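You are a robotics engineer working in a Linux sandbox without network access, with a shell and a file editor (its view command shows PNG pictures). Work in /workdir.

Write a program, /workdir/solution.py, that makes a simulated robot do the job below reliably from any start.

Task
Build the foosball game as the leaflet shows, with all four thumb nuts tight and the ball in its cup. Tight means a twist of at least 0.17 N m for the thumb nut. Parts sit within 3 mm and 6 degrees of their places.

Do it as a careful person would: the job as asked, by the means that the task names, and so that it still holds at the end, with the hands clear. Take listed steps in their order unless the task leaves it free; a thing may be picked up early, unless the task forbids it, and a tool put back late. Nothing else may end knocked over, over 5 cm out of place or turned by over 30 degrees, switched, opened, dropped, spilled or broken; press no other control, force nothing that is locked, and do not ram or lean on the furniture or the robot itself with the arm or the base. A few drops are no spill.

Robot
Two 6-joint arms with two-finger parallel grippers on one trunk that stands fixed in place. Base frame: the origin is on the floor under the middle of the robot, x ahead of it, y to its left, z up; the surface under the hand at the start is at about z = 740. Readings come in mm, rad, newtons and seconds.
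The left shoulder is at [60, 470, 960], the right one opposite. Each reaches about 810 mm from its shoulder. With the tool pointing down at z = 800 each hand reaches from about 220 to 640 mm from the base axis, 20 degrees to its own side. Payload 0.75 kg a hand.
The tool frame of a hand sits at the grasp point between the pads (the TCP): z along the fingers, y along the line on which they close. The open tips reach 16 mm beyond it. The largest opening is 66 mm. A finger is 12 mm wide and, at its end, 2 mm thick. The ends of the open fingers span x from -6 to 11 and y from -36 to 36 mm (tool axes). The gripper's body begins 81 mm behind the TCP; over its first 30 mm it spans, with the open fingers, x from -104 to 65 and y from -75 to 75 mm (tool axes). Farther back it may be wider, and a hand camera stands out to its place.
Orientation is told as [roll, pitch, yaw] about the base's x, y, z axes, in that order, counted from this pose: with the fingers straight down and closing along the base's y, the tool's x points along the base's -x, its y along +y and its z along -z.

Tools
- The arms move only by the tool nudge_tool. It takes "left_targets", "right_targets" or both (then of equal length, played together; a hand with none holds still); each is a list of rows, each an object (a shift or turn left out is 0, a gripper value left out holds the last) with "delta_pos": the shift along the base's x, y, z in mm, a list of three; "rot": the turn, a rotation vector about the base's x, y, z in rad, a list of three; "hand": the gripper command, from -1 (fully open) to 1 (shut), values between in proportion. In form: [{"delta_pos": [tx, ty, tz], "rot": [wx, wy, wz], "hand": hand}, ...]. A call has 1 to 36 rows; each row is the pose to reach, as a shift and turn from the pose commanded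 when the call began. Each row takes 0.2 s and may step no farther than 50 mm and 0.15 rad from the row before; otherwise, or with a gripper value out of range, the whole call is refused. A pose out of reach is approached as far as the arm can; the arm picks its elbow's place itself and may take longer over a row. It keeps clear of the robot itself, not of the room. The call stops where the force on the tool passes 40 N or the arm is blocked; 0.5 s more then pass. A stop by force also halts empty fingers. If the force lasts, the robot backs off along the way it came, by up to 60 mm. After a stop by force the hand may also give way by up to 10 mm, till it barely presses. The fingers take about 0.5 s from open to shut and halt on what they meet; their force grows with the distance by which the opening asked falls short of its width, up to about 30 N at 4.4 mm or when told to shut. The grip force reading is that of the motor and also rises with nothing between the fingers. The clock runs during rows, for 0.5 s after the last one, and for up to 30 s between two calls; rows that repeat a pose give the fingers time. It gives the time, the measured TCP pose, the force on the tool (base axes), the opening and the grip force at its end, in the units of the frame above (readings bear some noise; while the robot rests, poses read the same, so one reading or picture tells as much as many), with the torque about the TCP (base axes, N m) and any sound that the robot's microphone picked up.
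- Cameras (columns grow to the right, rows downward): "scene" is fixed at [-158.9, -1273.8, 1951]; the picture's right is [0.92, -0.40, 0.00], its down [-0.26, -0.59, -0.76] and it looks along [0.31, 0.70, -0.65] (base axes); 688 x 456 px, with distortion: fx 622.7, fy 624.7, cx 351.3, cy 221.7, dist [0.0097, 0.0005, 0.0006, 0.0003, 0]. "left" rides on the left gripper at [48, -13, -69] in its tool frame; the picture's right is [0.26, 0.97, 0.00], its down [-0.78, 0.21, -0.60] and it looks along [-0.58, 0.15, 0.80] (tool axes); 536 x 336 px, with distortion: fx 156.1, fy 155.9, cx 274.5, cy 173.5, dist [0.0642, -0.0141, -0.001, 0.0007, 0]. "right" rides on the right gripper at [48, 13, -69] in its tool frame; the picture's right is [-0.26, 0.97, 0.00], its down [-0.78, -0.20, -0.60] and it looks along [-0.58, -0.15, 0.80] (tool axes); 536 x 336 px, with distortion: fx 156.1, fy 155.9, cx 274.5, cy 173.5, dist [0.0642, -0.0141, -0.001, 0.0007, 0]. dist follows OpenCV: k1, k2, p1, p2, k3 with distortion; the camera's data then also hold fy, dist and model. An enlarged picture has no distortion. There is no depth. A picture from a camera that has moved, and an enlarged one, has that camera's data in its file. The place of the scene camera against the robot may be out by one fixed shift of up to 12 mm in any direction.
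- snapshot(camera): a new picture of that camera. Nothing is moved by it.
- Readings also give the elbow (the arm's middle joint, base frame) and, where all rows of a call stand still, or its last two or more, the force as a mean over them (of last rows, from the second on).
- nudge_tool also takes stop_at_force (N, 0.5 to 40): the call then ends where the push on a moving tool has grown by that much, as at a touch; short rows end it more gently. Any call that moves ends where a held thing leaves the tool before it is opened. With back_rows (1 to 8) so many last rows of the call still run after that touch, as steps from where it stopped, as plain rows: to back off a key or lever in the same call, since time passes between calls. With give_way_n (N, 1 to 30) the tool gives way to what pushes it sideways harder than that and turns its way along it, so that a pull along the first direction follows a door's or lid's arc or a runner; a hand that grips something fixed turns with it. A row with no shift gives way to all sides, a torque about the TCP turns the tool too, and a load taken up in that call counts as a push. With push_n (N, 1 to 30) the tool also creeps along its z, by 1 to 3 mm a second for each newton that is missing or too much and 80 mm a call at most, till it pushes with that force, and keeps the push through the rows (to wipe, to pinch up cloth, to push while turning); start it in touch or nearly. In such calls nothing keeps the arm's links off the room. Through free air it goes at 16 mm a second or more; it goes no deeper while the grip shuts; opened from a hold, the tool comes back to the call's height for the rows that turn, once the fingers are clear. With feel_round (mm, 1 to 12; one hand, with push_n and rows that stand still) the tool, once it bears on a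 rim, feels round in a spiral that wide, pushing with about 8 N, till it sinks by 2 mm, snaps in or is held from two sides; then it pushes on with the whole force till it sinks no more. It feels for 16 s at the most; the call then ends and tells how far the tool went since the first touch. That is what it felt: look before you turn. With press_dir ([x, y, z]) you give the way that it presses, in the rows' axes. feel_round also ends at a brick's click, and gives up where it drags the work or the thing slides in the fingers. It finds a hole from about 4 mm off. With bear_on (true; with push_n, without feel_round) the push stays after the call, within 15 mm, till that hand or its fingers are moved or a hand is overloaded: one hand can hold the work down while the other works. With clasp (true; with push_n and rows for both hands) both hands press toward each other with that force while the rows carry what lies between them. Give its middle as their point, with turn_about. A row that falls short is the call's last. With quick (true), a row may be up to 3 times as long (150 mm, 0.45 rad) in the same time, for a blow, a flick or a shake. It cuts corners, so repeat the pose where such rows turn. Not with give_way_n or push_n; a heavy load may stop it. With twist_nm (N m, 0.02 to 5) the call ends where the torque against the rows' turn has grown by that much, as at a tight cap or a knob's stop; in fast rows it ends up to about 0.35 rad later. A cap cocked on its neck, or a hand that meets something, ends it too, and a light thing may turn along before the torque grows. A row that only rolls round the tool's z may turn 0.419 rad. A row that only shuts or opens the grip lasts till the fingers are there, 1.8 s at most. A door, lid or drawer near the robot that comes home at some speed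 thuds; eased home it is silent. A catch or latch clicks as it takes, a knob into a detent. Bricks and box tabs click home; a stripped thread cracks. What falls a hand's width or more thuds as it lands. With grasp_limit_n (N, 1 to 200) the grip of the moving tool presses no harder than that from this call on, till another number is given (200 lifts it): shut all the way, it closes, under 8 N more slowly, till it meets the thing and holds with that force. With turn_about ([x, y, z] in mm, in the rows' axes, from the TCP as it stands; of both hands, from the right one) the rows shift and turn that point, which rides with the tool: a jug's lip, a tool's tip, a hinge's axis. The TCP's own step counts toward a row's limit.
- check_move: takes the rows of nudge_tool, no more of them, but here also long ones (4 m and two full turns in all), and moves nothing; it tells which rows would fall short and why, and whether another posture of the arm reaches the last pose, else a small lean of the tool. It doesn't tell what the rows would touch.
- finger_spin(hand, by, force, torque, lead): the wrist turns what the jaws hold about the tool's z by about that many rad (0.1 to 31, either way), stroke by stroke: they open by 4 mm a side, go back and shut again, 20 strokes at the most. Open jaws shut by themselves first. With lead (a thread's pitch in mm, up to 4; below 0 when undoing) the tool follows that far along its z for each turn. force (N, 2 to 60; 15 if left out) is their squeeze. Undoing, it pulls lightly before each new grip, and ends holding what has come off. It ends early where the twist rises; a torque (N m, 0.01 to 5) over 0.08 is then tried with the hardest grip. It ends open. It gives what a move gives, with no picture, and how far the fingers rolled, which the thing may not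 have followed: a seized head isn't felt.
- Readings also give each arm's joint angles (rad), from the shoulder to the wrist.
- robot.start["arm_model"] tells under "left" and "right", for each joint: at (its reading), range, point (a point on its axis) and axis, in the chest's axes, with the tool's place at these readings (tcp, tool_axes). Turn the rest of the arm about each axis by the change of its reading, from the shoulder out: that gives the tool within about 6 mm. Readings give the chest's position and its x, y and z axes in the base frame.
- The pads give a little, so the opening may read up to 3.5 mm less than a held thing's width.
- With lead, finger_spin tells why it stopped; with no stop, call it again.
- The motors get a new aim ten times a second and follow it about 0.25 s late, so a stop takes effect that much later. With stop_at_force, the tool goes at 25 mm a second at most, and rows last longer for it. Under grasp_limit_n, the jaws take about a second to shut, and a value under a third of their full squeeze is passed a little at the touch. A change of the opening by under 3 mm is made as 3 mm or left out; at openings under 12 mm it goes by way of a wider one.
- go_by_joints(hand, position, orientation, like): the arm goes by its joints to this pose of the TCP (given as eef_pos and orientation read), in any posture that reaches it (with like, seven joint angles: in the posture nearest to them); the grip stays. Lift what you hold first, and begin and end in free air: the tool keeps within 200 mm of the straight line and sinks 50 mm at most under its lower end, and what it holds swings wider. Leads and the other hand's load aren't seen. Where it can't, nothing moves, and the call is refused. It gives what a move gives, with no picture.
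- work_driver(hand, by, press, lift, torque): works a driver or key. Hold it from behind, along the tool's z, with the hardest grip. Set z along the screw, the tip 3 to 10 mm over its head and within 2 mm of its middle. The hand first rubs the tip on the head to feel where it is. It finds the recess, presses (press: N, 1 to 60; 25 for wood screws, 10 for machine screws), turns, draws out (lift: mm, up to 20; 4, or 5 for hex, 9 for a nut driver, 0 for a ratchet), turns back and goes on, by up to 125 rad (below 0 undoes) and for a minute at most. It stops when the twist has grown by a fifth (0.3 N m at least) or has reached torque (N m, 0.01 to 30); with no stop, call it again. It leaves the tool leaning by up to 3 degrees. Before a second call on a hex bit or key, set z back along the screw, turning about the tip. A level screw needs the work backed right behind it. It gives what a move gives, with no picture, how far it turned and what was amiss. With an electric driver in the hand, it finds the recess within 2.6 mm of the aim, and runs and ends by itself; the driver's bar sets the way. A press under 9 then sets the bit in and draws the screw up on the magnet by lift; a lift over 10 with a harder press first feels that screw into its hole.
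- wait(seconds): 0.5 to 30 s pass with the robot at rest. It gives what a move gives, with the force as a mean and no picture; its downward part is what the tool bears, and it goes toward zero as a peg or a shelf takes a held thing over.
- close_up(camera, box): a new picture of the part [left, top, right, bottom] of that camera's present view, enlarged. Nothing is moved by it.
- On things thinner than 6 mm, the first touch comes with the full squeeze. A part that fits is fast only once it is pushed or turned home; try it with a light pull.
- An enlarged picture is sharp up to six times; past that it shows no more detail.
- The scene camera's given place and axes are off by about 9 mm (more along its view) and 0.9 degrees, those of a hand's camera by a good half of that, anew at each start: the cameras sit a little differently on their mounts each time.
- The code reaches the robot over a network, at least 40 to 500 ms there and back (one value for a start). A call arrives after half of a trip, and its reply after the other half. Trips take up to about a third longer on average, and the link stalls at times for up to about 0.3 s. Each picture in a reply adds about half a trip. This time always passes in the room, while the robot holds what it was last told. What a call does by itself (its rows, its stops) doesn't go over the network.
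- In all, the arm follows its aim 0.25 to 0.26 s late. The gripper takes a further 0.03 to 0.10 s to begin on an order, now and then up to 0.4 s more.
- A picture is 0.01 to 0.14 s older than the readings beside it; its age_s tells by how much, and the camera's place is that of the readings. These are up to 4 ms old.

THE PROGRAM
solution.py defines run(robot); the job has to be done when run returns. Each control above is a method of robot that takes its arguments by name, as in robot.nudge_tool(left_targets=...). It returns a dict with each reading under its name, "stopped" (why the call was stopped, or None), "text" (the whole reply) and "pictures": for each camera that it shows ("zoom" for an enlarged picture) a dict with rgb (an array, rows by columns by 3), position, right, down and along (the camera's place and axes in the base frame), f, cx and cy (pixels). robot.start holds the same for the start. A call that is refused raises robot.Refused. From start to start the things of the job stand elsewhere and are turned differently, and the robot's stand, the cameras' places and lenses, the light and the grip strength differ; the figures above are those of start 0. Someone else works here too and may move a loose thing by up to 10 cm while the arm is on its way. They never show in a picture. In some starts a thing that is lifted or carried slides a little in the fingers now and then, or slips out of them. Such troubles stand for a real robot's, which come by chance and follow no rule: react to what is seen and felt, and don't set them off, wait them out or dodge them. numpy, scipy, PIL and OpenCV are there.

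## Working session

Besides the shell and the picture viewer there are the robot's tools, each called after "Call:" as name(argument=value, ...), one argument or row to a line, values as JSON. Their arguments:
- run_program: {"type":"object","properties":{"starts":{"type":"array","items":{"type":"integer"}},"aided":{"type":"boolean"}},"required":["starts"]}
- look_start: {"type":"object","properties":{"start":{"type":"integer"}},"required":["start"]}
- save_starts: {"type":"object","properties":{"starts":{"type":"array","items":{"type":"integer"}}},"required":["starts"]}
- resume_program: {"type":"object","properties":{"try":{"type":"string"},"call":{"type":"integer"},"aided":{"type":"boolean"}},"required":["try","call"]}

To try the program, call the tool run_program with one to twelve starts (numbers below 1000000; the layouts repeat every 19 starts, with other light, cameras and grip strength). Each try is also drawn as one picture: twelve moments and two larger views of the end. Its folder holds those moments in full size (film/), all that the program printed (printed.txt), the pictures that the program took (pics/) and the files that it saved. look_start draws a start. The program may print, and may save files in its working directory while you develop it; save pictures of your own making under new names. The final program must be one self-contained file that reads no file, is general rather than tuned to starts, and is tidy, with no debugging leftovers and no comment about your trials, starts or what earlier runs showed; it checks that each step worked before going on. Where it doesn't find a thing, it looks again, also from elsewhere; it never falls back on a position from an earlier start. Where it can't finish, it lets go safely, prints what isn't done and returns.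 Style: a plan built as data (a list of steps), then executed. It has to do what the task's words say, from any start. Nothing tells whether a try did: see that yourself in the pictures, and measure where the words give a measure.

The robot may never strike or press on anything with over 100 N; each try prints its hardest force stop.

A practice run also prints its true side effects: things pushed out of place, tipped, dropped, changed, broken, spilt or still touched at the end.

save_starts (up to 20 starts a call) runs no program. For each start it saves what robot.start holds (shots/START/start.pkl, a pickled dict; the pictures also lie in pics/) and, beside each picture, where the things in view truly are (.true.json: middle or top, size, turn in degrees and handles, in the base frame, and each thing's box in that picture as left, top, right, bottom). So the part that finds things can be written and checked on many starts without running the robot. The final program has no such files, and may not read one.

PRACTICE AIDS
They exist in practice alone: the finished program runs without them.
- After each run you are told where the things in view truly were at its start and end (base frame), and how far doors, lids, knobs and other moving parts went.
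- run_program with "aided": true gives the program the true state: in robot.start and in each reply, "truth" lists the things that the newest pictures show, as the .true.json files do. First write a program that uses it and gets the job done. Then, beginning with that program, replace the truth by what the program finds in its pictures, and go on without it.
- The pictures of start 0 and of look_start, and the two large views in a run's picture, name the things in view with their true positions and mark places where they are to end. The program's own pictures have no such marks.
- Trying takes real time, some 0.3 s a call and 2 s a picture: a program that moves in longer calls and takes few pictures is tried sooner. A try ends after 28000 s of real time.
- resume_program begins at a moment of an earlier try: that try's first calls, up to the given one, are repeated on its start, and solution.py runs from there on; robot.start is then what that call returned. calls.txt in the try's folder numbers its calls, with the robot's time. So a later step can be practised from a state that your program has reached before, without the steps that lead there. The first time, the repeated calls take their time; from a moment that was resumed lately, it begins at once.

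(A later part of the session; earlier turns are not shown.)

```bash
cd /workdir && cat src/g_kinematics.py src/h_arm.py src/i_calibration.py
```

```text
# ---------------------------------------------------------------- arm geometry

class Linkage:
    """The six joints of an arm: base, shoulder, elbow, forearm roll, wrist pitch, wrist roll."""

    def __init__(self, model, chest):
        points = np.array(model["point"], float)
        self.shoulder = points[1] + np.round(chest)
        self.upper, self.fore = norm(points[3] - points[1]), norm(points[5] - points[3])
        self.hand = norm(model["tcp"] - points[5])
        self.roll_limit, self.longest = model["range"][6][1] - 0.08, self.upper + self.fore - 9

    def wrist(self, tool):
        return tool[..., :3, 3] - self.hand * tool[..., :3, 2]

    def angles(self, tool):
        """Joint angles for one tool pose or an array of them, elbow up."""
        x, y, z = np.moveaxis(self.wrist(tool) - self.shoulder, -1, 0)
        base, rise = np.arctan2(y, x), np.arctan2(z, np.hypot(x, y))
        span = np.minimum(np.sqrt(x * x + y * y + z * z), self.upper + self.fore - 1e-3)
        excess = self.upper ** 2 - self.fore ** 2
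        upper = rise + np.arccos(np.clip((span ** 2 + excess) / (2 * self.upper * span), -1, 1))
        fore = rise - np.arccos(np.clip((span ** 2 - excess) / (2 * self.fore * span), -1, 1))
        side = np.stack([-np.sin(base), np.cos(base), 0 * base], -1)
        ahead = np.stack([np.cos(fore) * np.cos(base), np.cos(fore) * np.sin(base), np.sin(fore)], -1)
        fingers = tool[..., :3, 2]
        hinge = unit(np.cross(ahead, fingers))
        twist = np.arctan2((np.cross(side, hinge) * ahead).sum(-1), (side * hinge).sum(-1))
        pitch = np.arccos(np.clip((ahead * fingers).sum(-1), -1, 1))
        roll = np.arctan2((hinge * tool[..., :3, 0]).sum(-1), (hinge * tool[..., :3, 1]).sum(-1))
        return np.stack([base, -upper, upper - fore, twist, pitch, roll], -1)

    def room(self, angles):
        """How well these angles can be reached, roughly in mm to spare; below 0 they cannot."""
        span = np.sqrt(self.upper ** 2 + self.fore ** 2 + 2 * self.upper * self.fore * np.cos(angles[..., 2]))
        return np.minimum.reduce([self.longest - span, span - 170, (-0.19 - angles[..., 1]) * 150,
                                  (angles[..., 4] - 0.3) * 150, (2.1 - angles[..., 4]) * 150,
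                                  (self.roll_limit - np.abs(angles[..., 5])) * 150,
                                  (1.7 - np.abs(angles[..., 3])) * 150, (1.8 - np.abs(angles[..., 0])) * 150])

    def chain(self, angles):
        """The tool pose, and each joint's axis and a point on it."""
        rotation, point, axes, points = np.eye(3), self.shoulder.copy(), [], []
        for angle, axis, length in zip(angles, (EZ, EY, EY, EX, EY, EX), (0, self.upper, self.fore, 0, self.hand, 0)):
            axes.append(rotation @ axis)
            points.append(point)
            rotation = rotation @ turn(axis * angle)
            point = point + length * rotation[:, 0]
        return pose(point, rotation @ turn(EY * math.pi / 2)), np.array(axes), np.array(points)

    def tool(self, angles):
        return self.chain(angles)[0]

    def sag(self, angles):
        """Gravity's torque on each joint, in kg m."""
        tool, axes, points = self.chain(angles)
        masses = ((0.8, 1, (points[1] + points[2]) / 2), (0.7, 2, (points[2] + points[4]) / 2),
                  (0.8, 5, tool[:3, 3] - 110 * tool[:3, 2] - 10 * tool[:3, 0]))
        torque = np.zeros(6)
        for mass, last, centre in masses:
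            torque[:last + 1] += mass * np.cross(centre - points, axes)[:last + 1, 2]
        return torque / 1000


# ---------------------------------------------------------------- an arm with its camera

OPEN = 66.0
MIRROR = np.diag([1.0, -1.0, 1.0, 1.0])
DEAD_BAND = np.array([0.12, 0.15, 0.13, 0.17, 0.22, 0.16]) * DEG
DROOP, DRAG = 1.5 * DEG, 0.9 * DEG
ROW_SHIFT, ROW_TURN, CALL_ROWS = 48.0, 0.145, 36
DIP, BASE_GIVE = 7.0, 14.0
WORKING_POSTURE = np.array([0.0, -0.5, 1.0, 0.0, 1.1, 0.0])
ERROR_SIZES = np.r_[[0.3 * DEG] * 3, [1.5] * 3, [2 * DEG] * 6, [1.0 * DEG] * 3, [0.8 * DEG] * 3, [6.0, 6.0, 9.0]]


class Trouble(Exception):
    """Something did not go as planned; the step may be tried again."""


class Arm:
    """Moves one hand in true coordinates.

    The readings are off by `errors`: a twist of the base, six joint offsets, the give of
    three joints under weight, and a twist of the camera on its mount.
    """

    def __init__(self, robot, side):
        self.robot, self.side, self.sign = robot, side, 1 if side == "left" else -1
        self.link = Linkage(robot.start["arm_model"][side], robot.start["chest position"])
        self.lens = {key: value for key, value in robot.start["pictures"][side].items() if key != "rgb"}
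        self.blank = View(robot.start["pictures"][side])
        self.errors, self.error_doubt = np.zeros(len(ERROR_SIZES)), np.diag(ERROR_SIZES ** 2)
        self.slack, self.bias, self.tint = np.zeros(6), np.zeros(6), np.zeros(3)
        self.note(robot.start)
        self.aim = self.halt()
        self.given_mount = inverse(self.link.tool(self.read)) @ self.blank.pose

    def note(self, reply):
        side = self.side
        tool = pose(reply[f"{side}_eef_pos"], Rotation.from_euler("xyz", reply[f"{side}_orientation"]).as_matrix() @ DOWN)
        self.read = self.link.angles(tool) + self.slack
        self.opening, self.reply, self.just_read = float(reply[f"{side}_opening"]), reply, True
        return reply

    # From readings to true poses and back.

    @property
    def base(self):
        shoulder = pose(self.link.shoulder)
        return moved(shoulder, self.errors[:6]) @ inverse(shoulder)

    @property
    def mount(self):
        return moved(self.given_mount, self.errors[15:])

    def offsets(self, read):
        give = np.zeros(6)
        give[[1, 2, 4]] = self.errors[12:15] * self.link.sag(read)[[1, 2, 4]]
        return self.errors[6:12] + give

    def tool_at(self, read):
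        return self.base @ self.link.tool(read + self.offsets(read))

    @property
    def tool(self):
        return self.tool_at(self.read)

    def reading_for(self, tool):
        angles = self.link.angles(inverse(self.base) @ tool)
        return angles - self.offsets(angles - self.errors[6:12])

    def levers(self, read, point):
        """The twist that each error gives to something at this point that rides on the camera."""
        tool, axes, points = self.link.chain(read + self.offsets(read))
        base, tool = self.base, self.base @ tool

        def hinges(directions, through):
            return np.vstack([directions.T, np.cross(directions, point - through).T])

        def slides(directions):
            return np.vstack([np.zeros((3, 3)), directions.T])

        joints = hinges(axes @ base[:3, :3].T, apply(base, points))
        return np.hstack([hinges(np.eye(3), self.link.shoulder), slides(np.eye(3)), joints,
                          (joints * self.link.sag(read))[:, [1, 2, 4]],
                          hinges(tool[:3, :3].T, (tool @ self.mount)[:3, 3]), slides(tool[:3, :3].T)])

    def doubt(self, point):
        """How far off something at this point may appear in the camera."""
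        levers = self.levers(self.read, point)
        return levers @ self.error_doubt @ levers.T + spread(0.3, 1.2, about=self.tool[:3, 3] - point)

    # Pictures.

    def fingers(self, shape=FINGER_SHADOW):
        return [(shape, flip @ pose(EY * self.opening / 2)) for flip in (np.eye(4), MIRROR)]

    def look(self, points=None):
        """A view from the hand's camera, enlarged on these points."""
        if points is None:
            picture = self.robot.snapshot(camera=self.side)["pictures"][self.side]
        else:
            picture = self.robot.close_up(camera=self.side, box=self.frame(points))["pictures"]["zoom"]
        view = View(picture)
        read = self.link.angles(view.pose @ inverse(self.given_mount))
        if self.just_read:
            self.slack = self.slack + read - self.read
        self.read, self.just_read = read, False
        view.read, view.pose, view.tint = read, self.tool @ self.mount, self.tint
        view.fingers = [(shape, inverse(self.mount) @ place) for shape, place in self.fingers()]
        return view

    def frame(self, points):
        """The box of the camera's picture that holds these points."""
        size = self.blank.size
        local = apply(inverse(self.tool @ self.mount), points)
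        flat = np.clip(local[:, :2] / np.maximum(local[:, 2:], 15), -1.8, 1.8)
        squares = np.minimum((flat ** 2).sum(1, keepdims=True), 3)
        k1, k2 = np.asarray(self.lens.get("dist", (0, 0)))[:2]
        pixels = np.clip(flat * (1 + k1 * squares + k2 * squares ** 2) * self.blank.f + self.blank.centre, 0, size)
        low, high = pixels.min(0), pixels.max(0)
        half = size / 2 * np.clip(((high - low + 8) / size).max(), 1 / 6, 0.98)
        middle = np.clip((low + high) / 2, half, size - half)
        return [float(v) for v in (*(middle - half), *(middle + half))]

    # Moves.

    def lead(self, read, way):
        """How far the command has to run ahead of joints that move this way."""
        sag = self.link.sag(read)
        return way * (DEAD_BAND + DRAG * np.abs(sag)) - DROOP * sag + self.bias

    def halt(self):
        """What the robot commands at the start and after a stop: the pose it is in, with its weight made up for."""
        return self.read - DROOP * self.link.sag(self.read)

    def learn(self, miss):
        self.bias = np.clip(self.bias - miss, -3 * DEG, 3 * DEG)

    def follow(self, path, opening=None, free=True, **options):
        """Leads the joints through these readings. In free air, what they miss corrects later commands."""
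        track = np.vstack([self.read, path])
        ways = np.clip((track[1:] - track[np.maximum(np.arange(len(path)) - 2, 0)]) / (0.04 * DEG), -1, 1)
        self.command([read + self.lead(read, way) for read, way in zip(path, ways)], opening, **options)
        if free:
            self.learn(np.where(np.abs(ways[-1]) == 1, 0.4, 0) * (self.read - path[-1]))

    def rows(self, before, after):
        """Aims from one to another, in steps that are short enough for a row each."""
        step = difference(self.link.tool(after), self.link.tool(before))
        count = math.ceil(max(norm(step[:3]) / ROW_TURN, norm(step[3:]) / ROW_SHIFT))
        if count <= 1:
            return [after]
        marks = np.linspace(before, after, count + 1)
        return [row for pair in zip(marks, marks[1:]) for row in self.rows(*pair)]

    def nudge(self, targets, **options):
        try:
            return self.note(self.robot.nudge_tool(**{f"{self.side}_targets": targets}, **options))
        except self.robot.Refused as refusal:
            raise Trouble(f"a move of the {self.side} arm was refused: {refusal}") from refusal

    def command(self, aims, opening=None, **options):
        rows = [row for pair in zip([self.aim] + aims, aims) for row in self.rows(*pair)]
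        for first in range(0, len(rows), CALL_ROWS):
            chunk, origin = rows[first:first + CALL_ROWS], self.link.tool(self.aim)
            steps = [difference(self.link.tool(aim), origin) for aim in chunk]
            targets = [{"delta_pos": step[3:].tolist(), "rot": step[:3].tolist()} for step in steps]
            if opening is not None:
                targets[0]["hand"] = float(np.clip(1 - 2 * opening / OPEN, -1, 1))
            reply = self.nudge(targets, **options)
            self.aim = chunk[-1].copy()
            if reply["stopped"]:
                self.aim = self.halt()
                raise Trouble(f"the {self.side} arm was stopped: {reply['stopped']}")

    def line(self, start, end, step=40.0):
        """Readings along a straight line between two tool poses."""
        twist = difference(end, start)
        count = int(max(norm(twist[3:]) / step, norm(twist[:3]) / min(0.13, step * 0.01))) + 1
        return [self.reading_for(moved(start, twist * (k + 1) / count)) for k in range(count)]

    def arc(self, start, end):
        """Readings along the way on which all joints turn evenly between two tool poses."""
        a, b = self.reading_for(start), self.reading_for(end)
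        marks = [self.link.tool(a + (b - a) * share) for share in np.linspace(0, 1, 9)]
        steps = np.array([difference(p, q) for p, q in zip(marks[1:], marks)])
        count = int(8 * max(np.linalg.norm(steps[:, :3], axis=1).max() / 0.135,
                            np.linalg.norm(steps[:, 3:], axis=1).max() / 42)) + 1
        return [a + (b - a) * (k + 1) / count for k in range(count)]

    def glide(self, tool, step=40.0, **options):
        self.follow(self.line(self.tool, tool, step), **options)

    def grip(self, opening, **options):
        self.command([self.aim], opening, **options)

    def sweep(self, tool, **options):
        self.follow(self.arc(self.tool, tool), **options)

    def relax(self):
        """Takes the strain out of the joints, so that the hand won't spring when it lets go."""
        self.command([self.read + self.lead(self.read, 0)])

    def slope(self, tool, way):
        """How the readings change for each mm that the hand goes this way from a pose."""
        return (self.reading_for(tool) - self.reading_for(shifted(tool, -5 * way))) / 5

    def dip(self, tool, way=-EZ):
        """Backs off and comes to a pose along `way`, with every joint from the same side each time.

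        Friction then repeats itself, so what one dip misses corrects the next.
        """
        if norm(tool[:3, 3] - self.tool[:3, 3]) > 40 or turns_from(tool, self.tool) > 20 * DEG:
            raise Trouble(f"the {self.side} hand is not near its aim")
        goal, slope = self.reading_for(tool), self.slope(tool, way)
        side = np.where(slope > -0.01 * DEG, 1.0, -1.0)
        slant = side * np.maximum(np.abs(slope), 0.045 * DEG)
        back = DIP + (self.tool[:3, 3] - tool[:3, 3]) @ way
        stages = [(read, -side * (np.abs(slope) > 0.01 * DEG))
                  for read in self.line(self.tool, shifted(self.tool, -way * back), 8) * int(back > 0)]
        stages += [(goal - slant * DIP, -side)] * 2 + [(goal - slant * left, side) for left in (4.5, 2.5, 0.9, 0)]
        self.command([read + self.lead(read, ways) for read, ways in stages])
        record("dipped", None, miss=difference(self.tool, tool), joints=(self.read - goal) / DEG * [DEG, DEG, DEG, 1, 1, 1], side=side.astype(int).tolist(), bias=self.bias / DEG * [DEG, DEG, DEG, 1, 1, 1])
        miss = norm(self.tool[:3, 3] - tool[:3, 3])
        self.learn(np.interp(miss, (1.5, 4, 7, 20), (0.4, 0.75, 0.75, 0.25)) * (self.read - goal))

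    def sink(self, depth, way=-EZ, step=1.7):
        """Goes on after a dip, or with a negative depth comes back, without looking at the readings."""
        origin = self.link.tool(self.aim)
        way = way @ self.base[:3, :3]
        depths = np.linspace(0, depth, math.ceil(abs(depth) / step) + 1)[1:]
        self.command([self.link.angles(shifted(origin, way * d)) for d in depths])

    def haul(self, tool):
        """Drags something along a line in short stages; each makes up for part of what the joints gave before."""
        path = self.line(self.tool, tool, 9)
        strain = np.zeros(6)
        strain[0] = BASE_GIVE * (path[-1] - self.read)[0] / max(norm((tool - self.tool)[:3, 3]), 5)
        for count, read in enumerate(path + [path[-1]] * 3):
            aim = read + self.lead(read, np.clip((read - self.read) / (0.4 * DEG), -1, 1)) + strain
            self.command([(self.aim + aim) / 2, aim])
            record("hauled", None, miss=difference(self.tool, self.tool_at(read)), strain=strain / DEG * [DEG, DEG, DEG, 1, 1, 1], opening=self.opening)
            strain += 0.45 * (read - self.read)
            if count >= len(path) - 1 and norm((tool - self.tool)[:3, 3]) < 5:
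                break

    def roll(self, angle, step, sink=0.0, **options):
        """Turns the wrist alone, in rows of `step`, while the hand sinks a little."""
        origin, count, targets = self.link.tool(self.aim), math.ceil(abs(angle) / step), []
        for share in np.arange(1, count + 1) / count:
            end = shifted(origin @ flat_pose(0, 0, 0, angle * share), -EZ * sink * share)
            change = difference(end, origin)
            targets.append({"delta_pos": change[3:].tolist(), "rot": change[:3].tolist()})
        reply = self.nudge(targets, **options)
        self.aim = self.halt() if reply["stopped"] else self.link.angles(end)
        return reply

    # Reach.

    def room(self, tools):
        """How well one pose or an array of them can be reached, roughly in mm to spare."""
        return self.link.room(self.link.angles(inverse(self.base) @ tools) - self.offsets(WORKING_POSTURE))

    def within_reach(self, tool, pull=0.0):
        """The pose, drawn toward the shoulder by `pull` and as much more as its reach needs."""
        inward = unit((self.link.shoulder - self.link.wrist(tool)) * [1, 1, 0])
        while norm(self.link.wrist(shifted(tool, inward * pull)) - self.link.shoulder) > self.link.longest and pull < 400:
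            pull += 2
        return shifted(tool, inward * pull)


# ---------------------------------------------------------------- where the hands truly are

STANCES = ((0, 0, 0, 300), (-75, 15, -25, 300), (-150, 0, 20, 250), (0, 30, 0, 330), (75, 15, 25, 300), (150, 0, -20, 250))


def tint_of(view, cabinet):
    """How much the cabinet's colours in a view differ from the usual ones."""
    pixels = grid(np.arange(4, view.size[0] - 4, 6), np.arange(4, view.size[1] - 4, 6))
    _, shown, normal, owner = cast([(CABINET, cabinet)] + view.blockers(), view.eye, view.rays(pixels))
    gaps = view.sample(pixels[None])[0] - LOOKS[shown]
    tops = [(owner == 0) & (normal[:, 2] > 0.7) & (shown == MATERIAL[name]) for name in ("pitch", "wood")]
    return np.mean([np.median(gaps[top], axis=0) if top.any() else np.zeros(3) for top in tops], axis=0)


class Calibration:
    """Finds both arms' errors from sightings of the resting cabinet and of the hands' own fingers."""

    def __init__(self, arms, cabinet):
        self.arms, self.cabinet, self.sightings = arms, cabinet, []
        self.tints = {arm: [] for arm in arms}

    def add(self, arm, view, found, fingers=False):
        offset = arm.tool[:3, 3] - found.pose[:3, 3]
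        floor = spread(0.3, 0.3) if fingers else spread(0.1, 0.4, about=offset)
        weight = np.linalg.inv(np.linalg.inv(found.information + np.eye(6) * 1e-6) + floor)
        self.sightings.append((arm, view.read, inverse(view.pose) @ found.pose, weight, fingers))
        for _ in range(3):
            self.improve()

    def improve(self):
        size = len(ERROR_SIZES)
        prior = np.r_[np.tile(ERROR_SIZES, 2), 1.0, 200.0, 200.0] ** -2
        normal, pull = np.diag(prior), -prior * np.r_[self.arms[0].errors, self.arms[1].errors, 0, 0, 0]
        for arm, read, seen, weight, fingers in self.sightings:
            tool = arm.tool_at(read)
            place = tool @ arm.mount @ seen
            levers, slopes = arm.levers(read, place[:3, 3]), np.zeros((6, len(prior)))
            if fingers:
                levers[:, :15] = 0
            else:
                slopes[2:5, -3:] = -np.eye(3)
            first = size * self.arms.index(arm)
            slopes[:, first:first + size] = levers
            miss = difference(tool if fingers else self.cabinet, place)
            trusted = slopes.T @ weight / (1 + miss @ weight @ miss / 40)
            normal, pull = normal + trusted @ slopes, pull + trusted @ miss
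        doubt = np.linalg.inv(normal)
        change = doubt @ pull
        for index, arm in enumerate(self.arms):
            part = slice(size * index, size * index + size)
            arm.errors, arm.error_doubt = arm.errors + change[part], doubt[part, part]
        self.cabinet = moved(self.cabinet, np.r_[0, 0, change[-3:], 0])
        self.cabinet_doubt = np.zeros((6, 6))
        self.cabinet_doubt[2:5, 2:5] = doubt[-3:, -3:]

    def sight_cabinet(self, arm, extra=0.0):
        view = arm.look(apply(self.cabinet, CABINET.corners))
        doubt = 2 * arm.doubt(self.cabinet[:3, 3]) + extra + (self.cabinet_doubt if self.sightings else 0)
        found = fit([view], CABINET, self.cabinet, doubt)
        record("cabinet", view, [(CABINET, found.pose)], share=found.share)
        if found.share > 0.5 and found.count > 60:
            self.add(arm, view, found)
            self.tints[arm].append(tint_of(view, found.pose))
            arm.tint = np.median(self.tints[arm], axis=0)
        return found

    def sight_fingers(self, arm):
        halves = [apply(place, FINGER.corners) for _, place in arm.fingers()]
        pair = Shape([hull("finger", corners) for corners in halves])
        tips = np.vstack(halves)
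        view = arm.look(apply(arm.tool, tips * [1, 1.15, 0] + EZ * np.where(tips[:, 2:] > 0, 30, -12)))
        view.fingers = []
        levers = arm.levers(arm.read, arm.tool[:3, 3])[:, 15:]
        found = fit([view], pair, arm.tool, 2 * levers @ arm.error_doubt[15:, 15:] @ levers.T + spread(0.3, 0.7))
        record("fingers", view, [(pair, found.pose)], share=found.share)
        if found.share > 0.35:
            self.add(arm, view, found, fingers=True)
        return found

    def stance(self, arm, roll, lean, side, distance):
        """A pose from which the camera faces the cabinet; it leans farther where the reach demands."""
        target = apply(self.cabinet, EZ * 50)
        target = target + 50 * unit((arm.link.shoulder - target) * [1, 1, 0])
        x, y, _ = target - arm.link.shoulder
        ahead = arm.mount[:3, 3] + distance * unit([-0.32, 0.05 * arm.sign, 0.95])
        for tilt in range(lean, 62, 4):
            rotation = turn(EZ * math.atan2(y, x)) @ turn(EX * side * DEG) @ turn(-EY * tilt * DEG) @ turn(EZ * roll * DEG) @ DOWN
            tool = pose(target - rotation @ ahead, rotation)
            if arm.room(tool) > 15:
                return tool
        return None

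    def measure(self, arm):
        """Looks at the cabinet from several stances, then at the fingers; tells whether that was enough."""
        before = len(self.sightings)
        for tool in filter(lambda t: t is not None, (self.stance(arm, *stance) for stance in STANCES)):
            arm.sweep(tool)
            self.sight_cabinet(arm, 0.0 if self.sightings else spread((0, 0, 3), (15, 15, 0)))
        for opening in (OPEN, 25.0):
            arm.grip(opening)
            self.sight_fingers(arm)
        arm.grip(OPEN)
        fingers = [sighting[-1] for sighting in self.sightings[before:]]
        return any(fingers) and fingers.count(False) >= 4
```

```bash
cd /workdir && cat src/j_table.py src/k_legs.py
```

```text
# ---------------------------------------------------------------- what stands where

CELL, MAP_ORIGIN, MAP_SIZE = 2.0, np.array([60.0, -800.0]), np.array([480, 800])
STAND_FRONT, STAND_TOP = 175.0, 825.0


@functools.lru_cache(maxsize=80)
def stamp(shape, packed_pose):
    """The cells of the map under a body, and its heights there."""
    place = np.frombuffer(packed_pose).reshape(4, 4)
    corners = (apply(place, shape.corners)[:, :2] - MAP_ORIGIN) / CELL
    low = np.clip(corners.min(0).astype(int), 0, MAP_SIZE - 1)
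    high = np.clip(corners.max(0).astype(int) + 2, low + 1, MAP_SIZE)
    heights = from_above(shape, place, grid(*map(np.arange, low, high)) * CELL + MAP_ORIGIN)[0]
    return tuple(map(slice, low, high)), heights.reshape(high - low).astype(np.float32)


class Relief:
    """The height of the highest thing over each spot."""

    def __init__(self, bodies, edge=(0.0, 0.0)):
        heights = np.full(MAP_SIZE, TABLE, np.float32)
        xs, ys = (low + CELL * np.arange(size) for low, size in zip(MAP_ORIGIN, MAP_SIZE))
        heights[xs[:, None] < edge[0] + edge[1] * ys] = 0
        heights[xs < STAND_FRONT] = STAND_TOP
        for shape, place in bodies:
            cells, tops = stamp(shape, place.tobytes())
            heights[cells] = np.maximum(heights[cells], tops)
        self.layers = {0: heights}

    def layer(self, margin):
        """The greatest height within a margin of each spot; with a margin below 0, the least."""
        if margin not in self.layers:
            disc = cv2.getStructuringElement(cv2.MORPH_ELLIPSE, (2 * int(abs(margin) / CELL) + 1,) * 2)
            self.layers[margin] = (cv2.dilate if margin > 0 else cv2.erode)(self.layers[0], disc)
        return self.layers[margin]

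    def under(self, points, margin=0):
        x, y = np.moveaxis(np.clip((points[..., :2] - MAP_ORIGIN) / CELL + 0.5, 0, MAP_SIZE - 1).astype(int), -1, 0)
        return self.layer(margin)[x, y]

    def gap(self, points, margin=0):
        """How high the lowest of each set of points is over what lies under it."""
        return (points[..., 2] - self.under(points, margin)).min(-1)


class Table:
    """All that is known to be on the table, and its near edge: x at y = 0, and its slope."""

    def __init__(self, cabinet):
        self.cabinet, self.edge = Thing(FRAME, cabinet), (STAND_FRONT, 0.0)
        self.fixtures, self.loose, self.seated = [], [], {}

    @property
    def assembly(self):
        return [self.cabinet, *self.seated.values()]

    def bodies(self, *without):
        return [thing.body for thing in self.assembly + self.fixtures + self.loose if thing not in without]

    def masks(self):
        """The leaflet's pictures must not be taken for parts."""
        return [thing.body for thing in self.fixtures if thing.kind is LEAFLET]

    def relief(self, *without):
        return Relief(self.bodies(*without), self.edge)

    def sunken(self, thing):
        """How deep a thing seems to be in the table or the tray, where it cannot be."""
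        corners = apply(thing.pose, thing.kind.shape.corners)
        lowest = corners[corners[:, 2] < corners[:, 2].min() + 1.5]
        ground = min(np.median(self.relief(*self.loose).under(lowest)), TABLE + BOARD)
        return max(0.0, ground - lowest[:, 2].min())

    def inside(self):
        """The loose things that lie in or on the cabinet."""
        local = inverse(self.cabinet.pose)
        return [t for t in self.loose if (np.abs(apply(local, t.middle) - (0, 0, 100)) < (147, 85, 75)).all()]

    def move_cabinet(self, place):
        change = place @ np.linalg.inv(self.cabinet.pose)
        for thing in self.assembly + self.inside():
            thing.pose = change @ thing.pose


# ---------------------------------------------------------------- the gripper's bulk

def finger_points():
    """Points on both shut fingers, tips first."""
    points = []
    for z in (16, 12, 7, 0, -8, -18, -30, -44, -60, -76):
        share = min((16 - z) / 60, 1)
        xs = np.linspace(-2.5 - 20 * share, 8 + 14 * share, 3 + int(3 * share))
        points += [(x, s * (0.1 + y), z) for x in xs for y in (4.7 * share, 1.7 + 23.3 * share) for s in SIDES]
    return np.array(points)


FINGER_POINTS, TIP_POINTS = finger_points(), 12
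BODY_POINTS = np.vstack([
    grid(np.linspace(-25, 25, 4), np.linspace(-75, 75, 10), [-75]), grid((38, 52, 66), (-36, -12, 12, 36), (-65, -92)),
    grid(np.linspace(-110, -50, 5), (-25, 0, 25), [-89]), grid([-110], (-25, 0, 25), (-112, -135)),
    grid((-40, 0, 40), (-40, 0, 40), (-135, -180, -230))])
GRAZE = 8.0
PAD, CAMERA = np.array([2.7, 0.0, 16.0]), np.array([48.0, 0.0, -69.0])


def carried(tools, points):
    """Points in the tool's frame (one set, or a set for each), at each of these tool poses."""
    return points @ np.swapaxes(tools[..., :3, :3], -1, -2) + tools[..., None, :3, 3]


def opened(openings):
    return FINGER_POINTS + np.sign(FINGER_POINTS * EY) * np.asarray(openings, float)[..., None, None] / 2


BULK = np.vstack([opened(OPEN)[::3], opened(OPEN)[:TIP_POINTS], BODY_POINTS])


def cramped(tools):
    """Whether the hand would be so near the robot's own stand that it isn't let go there."""
    near = tools[..., 0, 3] < STAND_FRONT + 260
    bulk = carried(tools[near], BULK)
    near[near] = ((bulk[..., 0] < STAND_FRONT + 14) & (bulk[..., 2] < STAND_TOP + 12)).any(-1)
    return near


def snags(relief, tools, openings):
    """What it costs that the gripper comes near other things at these poses; inf where it would strike them."""
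    fingers = carried(tools, opened(openings))
    cost = sum(price * (relief.gap(fingers, margin) < 0.3) for margin, price in ((0, GRAZE), (2, 1.8), (4, 0.6), (8, 0.25)))
    strikes = (relief.gap(fingers[:, :TIP_POINTS]) < 0.3) | (relief.gap(fingers) < -14)
    return np.where(strikes | (relief.gap(carried(tools, BODY_POINTS), 8) < 2), np.inf, cost)


def roomiest(arm, tools, relief):
    """The first of these poses that the open hand reaches well clear of everything; else the best of them."""
    tools = np.array([arm.within_reach(tool) for tool in tools])
    return tools[np.argmax(np.minimum(relief.gap(carried(tools, BULK), 8), 6) + np.minimum(arm.room(tools), 0) - 50 * cramped(tools))]


def beside(arm, tool, distance, relief):
    """A pose at one side of this one, from which a second look tells how far away things are."""
    sides = sorted(SIDES, key=lambda side: -min(arm.room(tool @ pose(EY * side * distance)), 20))
    return roomiest(arm, [shifted(tool @ pose(EY * side * distance), EZ * rise) for rise in (5, 25, 45) for side in sides], relief)


def route(arm, goal, relief, load=np.zeros((0, 3))):
    """Readings along a way to a tool pose: straight up, across no higher than needed, and straight down."""
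    start, bulk = arm.tool, np.vstack([BULK, opened(0)[:TIP_POINTS], load])

    def column(tool, level, pull):
        heights = np.linspace(0, max(0.0, level - tool[2, 3]), int(max(0.0, level - tool[2, 3]) / 25) + 2)
        return [arm.within_reach(shifted(tool, EZ * h), pull * (h == heights[-1])) for h in heights[1:]]

    for pull, rise in itertools.product((0, 90), range(0, 260, 25)):
        level = min(start[2, 3], goal[2, 3]) + rise
        up, down = column(start, level, pull), column(goal, level, pull)
        across = arm.arc(up[-1], down[-1])
        tools = [up[-1]] + [arm.tool_at(read) for read in across]
        tools = np.array(tools + [between(a, b, 0.5) for a, b in zip(tools, tools[1:])])
        if relief.gap(carried(tools, bulk), 16).min() > 16:
            return [arm.reading_for(tool) for tool in up] + across + [arm.reading_for(tool) for tool in down[-2::-1] + [goal]]
    raise Trouble(f"there is no free way for the {arm.side} arm")


def viewpoint(arm, points, distance, directions, relief, bodies=()):
    """The cost of the best tool pose from which the camera sees these points along one of the directions, and the pose.

    Earlier directions are preferred. The fingers hide the lower part of the picture.
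    """
    target, best = points.mean(0), (np.inf, None)
    for rank, direction in enumerate(unit(directions)):
        eye = target - distance * direction
        rays = unit(points - eye)
        hidden = (cast(bodies, eye, rays)[0] < np.linalg.norm(points - eye, axis=1) - 25).mean()
        cameras = pose(eye, swing(EZ, direction)) @ spins(24) @ pose(rotation=turn(-EX * 30 * DEG))
        tools = cameras @ inverse(arm.mount)
        x, y, z = np.moveaxis(rays @ cameras[:, :3, :3], -1, 0)
        missed = ((np.abs(x) > 1.6 * z) | (y < -1.07 * z) | (y > -0.2 * z)).mean(1)
        swung = np.abs(arm.link.angles(tools)[:, 5] - arm.read[5])
        costs = 0.1 * rank + 3 * missed + 3 * hidden + 0.02 * swung
        costs[(arm.room(tools) < 4) | (relief.gap(carried(tools, BULK), 16) < 20)] = np.inf
        if costs.min() < best[0]:
            best = costs.min(), tools[costs.argmin()]
    return best


# ---------------------------------------------------------------- choosing grasps

STEEP, STEEPEST, STEEPEST_RIGHTING = 37 * DEG, 46 * DEG, 56 * DEG
RELAY_COST = 3.0


class Grasps:
    """Tool poses in a thing's frame, with the width between the fingers and a cost for each."""

    def __init__(self, tools, widths, costs):
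        self.tools, self.widths, self.costs = np.array(tools), np.array(widths, float), np.array(costs, float)


@functools.lru_cache(maxsize=None)
def grasps_of(kind):
    rows = []
    for (point, line, width, cost), side, angle in itertools.product(kind.grips, SIDES, range(0, 360, 9)):
        upright = -unit(EZ - line * line[2]) if abs(line[2]) < 0.999 else EY
        fingers = turn(line * angle * DEG) @ upright
        rotation = np.column_stack([np.cross(side * line, fingers), side * line, fingers])
        if (kind.rests @ fingers).min() > -math.cos(STEEPEST_RIGHTING):
            continue
        for beyond, extra in ((8.0, 0.0), (4.5, 0.3)):
            tool = pose(point - rotation @ (PAD - EZ * beyond), rotation)
            points = apply(tool, np.vstack([opened(width + 3), BODY_POINTS]))
            if kind.shape.clearance(points, 2).min() > 0.5:
                x, _, z = (apply(inverse(tool), np.reshape(kind.marks, (-1, 3))) - CAMERA).T
                unseen = len(x) and not ((x < 0.08 * z) & (x > -0.45 * z)).any()
                rows.append((tool, width, cost + extra + 1.5 * unseen))
    return Grasps(*zip(*rows))


class Ends:
    """For each grasp, the best of some poses of a thing: its cost, the pose, and the opening to use there.

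    `margin` is the reach to spare that is wanted, as the thing may come to sit askew in the fingers.
    """

    def __init__(self, arm, grasps, poses, costs, relief, wanted=True, steepest=STEEPEST, margin=1.0):
        upright = -np.einsum("pk,gk->pg", poses[:, 2, :3], grasps.tools[:, :3, 2])
        place, grasp = np.nonzero((upright > math.cos(steepest)) & wanted)
        tools = poses[place] @ grasps.tools[grasp]
        cost = np.broadcast_to(costs, len(poses))[place] + 0.8 * (np.arccos(upright[place, grasp].clip(0, 1)) / (25 * DEG)) ** 2
        if arm:
            room = np.minimum(arm.room(tools), arm.room(pose(EZ * 30) @ tools) + 3)
            cost = cost + np.interp(room, (0, margin, margin + 14), (1 + 0.3 * margin, 1, 0))
            cost[(room < 0) | cramped(tools)] = np.inf
        keep = np.isfinite(cost)
        place, grasp, tools, cost = place[keep], grasp[keep], tools[keep], cost[keep]
        openings = np.minimum(grasps.widths[grasp] + [[11.0], [5.0]], OPEN)
        near = np.array([snags(relief, tools, openings[0]), snags(relief, tools, openings[1]) + 0.7])
        cost, opening = cost + near.min(0), np.choose(near.argmin(0), openings)
        self.all = grasp, tools, cost
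        order = np.argsort(-cost)
        self.cost, self.opening = np.full(len(grasps.tools), np.inf), np.zeros(len(grasps.tools))
        self.pose = np.zeros_like(grasps.tools)
        self.cost[grasp[order]], self.opening[grasp[order]], self.pose[grasp[order]] = cost[order], opening[order], poses[place[order]]

    @property
    def possible(self):
        return np.isfinite(self.cost)


class Leg:
    """One arm takes a thing with one grasp and puts it down: in its seat if `last`, else on the way."""

    def __init__(self, arm, thing, pick, drop, last, extra=0.0):
        grasps = grasps_of(thing.kind)
        costs = grasps.costs + pick.cost + drop.cost
        k = costs.argmin()
        self.arm, self.thing, self.last, self.cost = arm, thing, last, costs[k] + extra
        self.grasp, self.width, self.openings = grasps.tools[k], grasps.widths[k], (pick.opening[k], drop.opening[k])
        self.start, self.taking, self.end = thing.pose, inverse(thing.pose) @ pick.pose[k], drop.pose[k]

    @property
    def tool(self):
        """Where the hand has to be to take the thing as it lies now."""
        return self.thing.pose @ self.taking @ self.grasp


def takings(thing):
    """The poses that a thing may have once the fingers are shut on it, and their costs.

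    Fingers that come a little askew to its flat sides turn it square to them.
    """
    kind = thing.kind
    middle, cants = pose(kind.grips[0][0] * EZ), (0, -9, 9, -16, 16) if len(kind.rolls) == 1 and len(kind.twins) < 3 else (0,)
    poses = np.array([thing.pose @ middle @ pose(rotation=turn(EX * cant * DEG)) @ inverse(middle) for cant in cants])
    return (poses[:, None] @ kind.twins).reshape(-1, 4, 4), np.repeat(0.25 * np.abs(cants), len(kind.twins))


def seatings(kind, place):
    """The poses in which a thing may go into its seat, and their costs."""
    poses = (place @ kind.twins[:, None] @ kind.rolls).reshape(-1, 4, 4)
    return poses, 6 * (1 - poses[:, 2, 2])


@functools.lru_cache(maxsize=None)
def footprint(kind, rest):
    """Points under a resting thing: where it needs support, and where it needs room."""
    corners = apply(kind.resting(kind.rests[rest]), kind.shape.corners)[:, :2]
    low, high = corners.min(0), corners.max(0)
    middle, half = (low + high) / 2, (high - low) / 2
    return [np.pad(grid(*(np.linspace(m - h, m + h, int(h / 3) + 2) for m, h in zip(middle, size))), ((0, 0), (0, 1)))
            for size in (0.75 * half, half + 4)]


def spots(kind, rest, relief, cabinet, preference, count):
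    """Level places with room for a thing, the most preferred first, as poses of the support and costs."""
    places = grid(np.arange(200, 720, 7.0), np.arange(-560, 561, 7.0))
    chance = np.random.default_rng(0)
    places = places[np.argsort(preference(places) + chance.uniform(0, 45, len(places)))[:6000]]
    frames = levelled(cabinet) @ np.vstack([spins(24), spins(4), spins(4), spins(4)])[chance.integers(36, size=len(places))]
    frames[:, :2, 3] = places
    support, room = (carried(frames, points) for points in footprint(kind, rest))
    level, around = relief.under(support), relief.under(room, 2)
    frames[:, 2, 3] = level.max(1)
    good = (np.ptp(level, axis=1) < 1.5) & (around.max(1) < level.max(1) + 1.5) & (around.min(1) > TABLE - 5)
    good &= np.isin(np.rint((level.max(1) - TABLE) / 10), (0, 1, 3, 9))
    narrow = np.ptp(around, axis=1) > 3
    perches = [(cabinet @ step.seat @ pose(EZ * RAIL_HEIGHT), 4.0) for step in PLAN if step.kind is RAIL and kind in BARS.values()]
    perches = [perch for perch in perches if abs(relief.gap(apply(perch[0], footprint(kind, 0)[0]))) < 1.5 and not rest]
    return perches + list(zip(frames[good], 2.5 * narrow[good]))[:count]


def leanings(kind, rest, righting):
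    """Poses in which a thing may be let go so that it comes to this rest, and their costs."""
    poses, costs = [kind.resting(kind.rests[rest])], [0.0]
    axes = (EX,) if kind.shape.slender else (EX, EY)
    for side, axis, angle, rise in itertools.product(SIDES, axes, kind.leans * righting, (0, 9)):
        poses.append(shifted(kind.resting(turn(side * axis * angle * DEG) @ kind.rests[rest]), EZ * rise))
        costs.append(1.5 * angle / min(kind.leans) + 0.15 * rise)
    return (kind.twins[:, None] @ np.array(poses)).reshape(-1, 4, 4), np.tile(costs, len(kind.twins))


def plan_leg(arms, table, thing, step, margin, avoid=(), relays=True):
    """The cheapest next leg that brings a thing to a step's seat, or nearer to it; or None.

    Grasps like those in `avoid` have failed before.
    """
    kind, grasps, relief, cabinet = thing.kind, grasps_of(thing.kind), table.relief(thing), table.cabinet.pose
    righting = bool(thing.pose[2, 2] < 0.8)
    steepest = STEEPEST_RIGHTING if righting else STEEPEST
    picks = {arm: Ends(arm, grasps, *takings(thing), relief, steepest=steepest) for arm in arms}
    for pick, failed in itertools.product(picks.values(), avoid):
        pick.cost += 2.0 * (np.abs(pick.pose @ grasps.tools - failed)[:, :3] < (0.3, 0.3, 0.3, 8)).all((1, 2))
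    drops = {arm: Ends(arm, grasps, *seatings(kind, cabinet @ step.release), relief, margin=margin) for arm in arms}
    legs = [Leg(arm, thing, picks[arm], drops[arm], True) for arm in arms]
    pairs = itertools.product((a for a in arms if picks[a].possible.any()), (a for a in arms if drops[a].possible.any()))
    for (first, second), rest in itertools.product(pairs, range(len(kind.rests))):
        if not relays or min(leg.cost for leg in legs) < RELAY_COST + 1.5:
            break
        if rest and kind.rests[rest][2] < thing.pose[2, 2] + 0.5:
            continue

        def preference(places):
            stretch = sum(np.maximum(np.linalg.norm(places - arm.link.shoulder[:2], axis=1) - 530, 0) for arm in (first, second))
            return stretch + 0.1 * np.linalg.norm(places - thing.middle[:2], axis=1)

        poses, costs = leanings(kind, rest, righting)
        for count, (spot, narrow) in enumerate(spots(kind, rest, relief, cabinet, preference, 100 if righting else 700)):
            if count > 20 and min(leg.cost for leg in legs) < RELAY_COST + 0.03 * count:
                break
            drop = Ends(first, grasps, spot @ poses, costs, relief, picks[first].possible, steepest, 8.0)
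            if drop.cost.min() < GRAZE + 3 * righting:
                there = Thing(kind, spot @ kind.resting(kind.rests[rest]))
                again = Ends(second, grasps, *takings(there), relief, drops[second].possible)
                onward = min(Leg(second, there, again, drops[second], True).cost, 10 + 3 * rest if righting else np.inf)
                legs.append(Leg(first, thing, picks[first], drop, False, RELAY_COST + narrow + onward))
    best = min(legs, key=lambda leg: leg.cost)
    return best if np.isfinite(best.cost) else None
```

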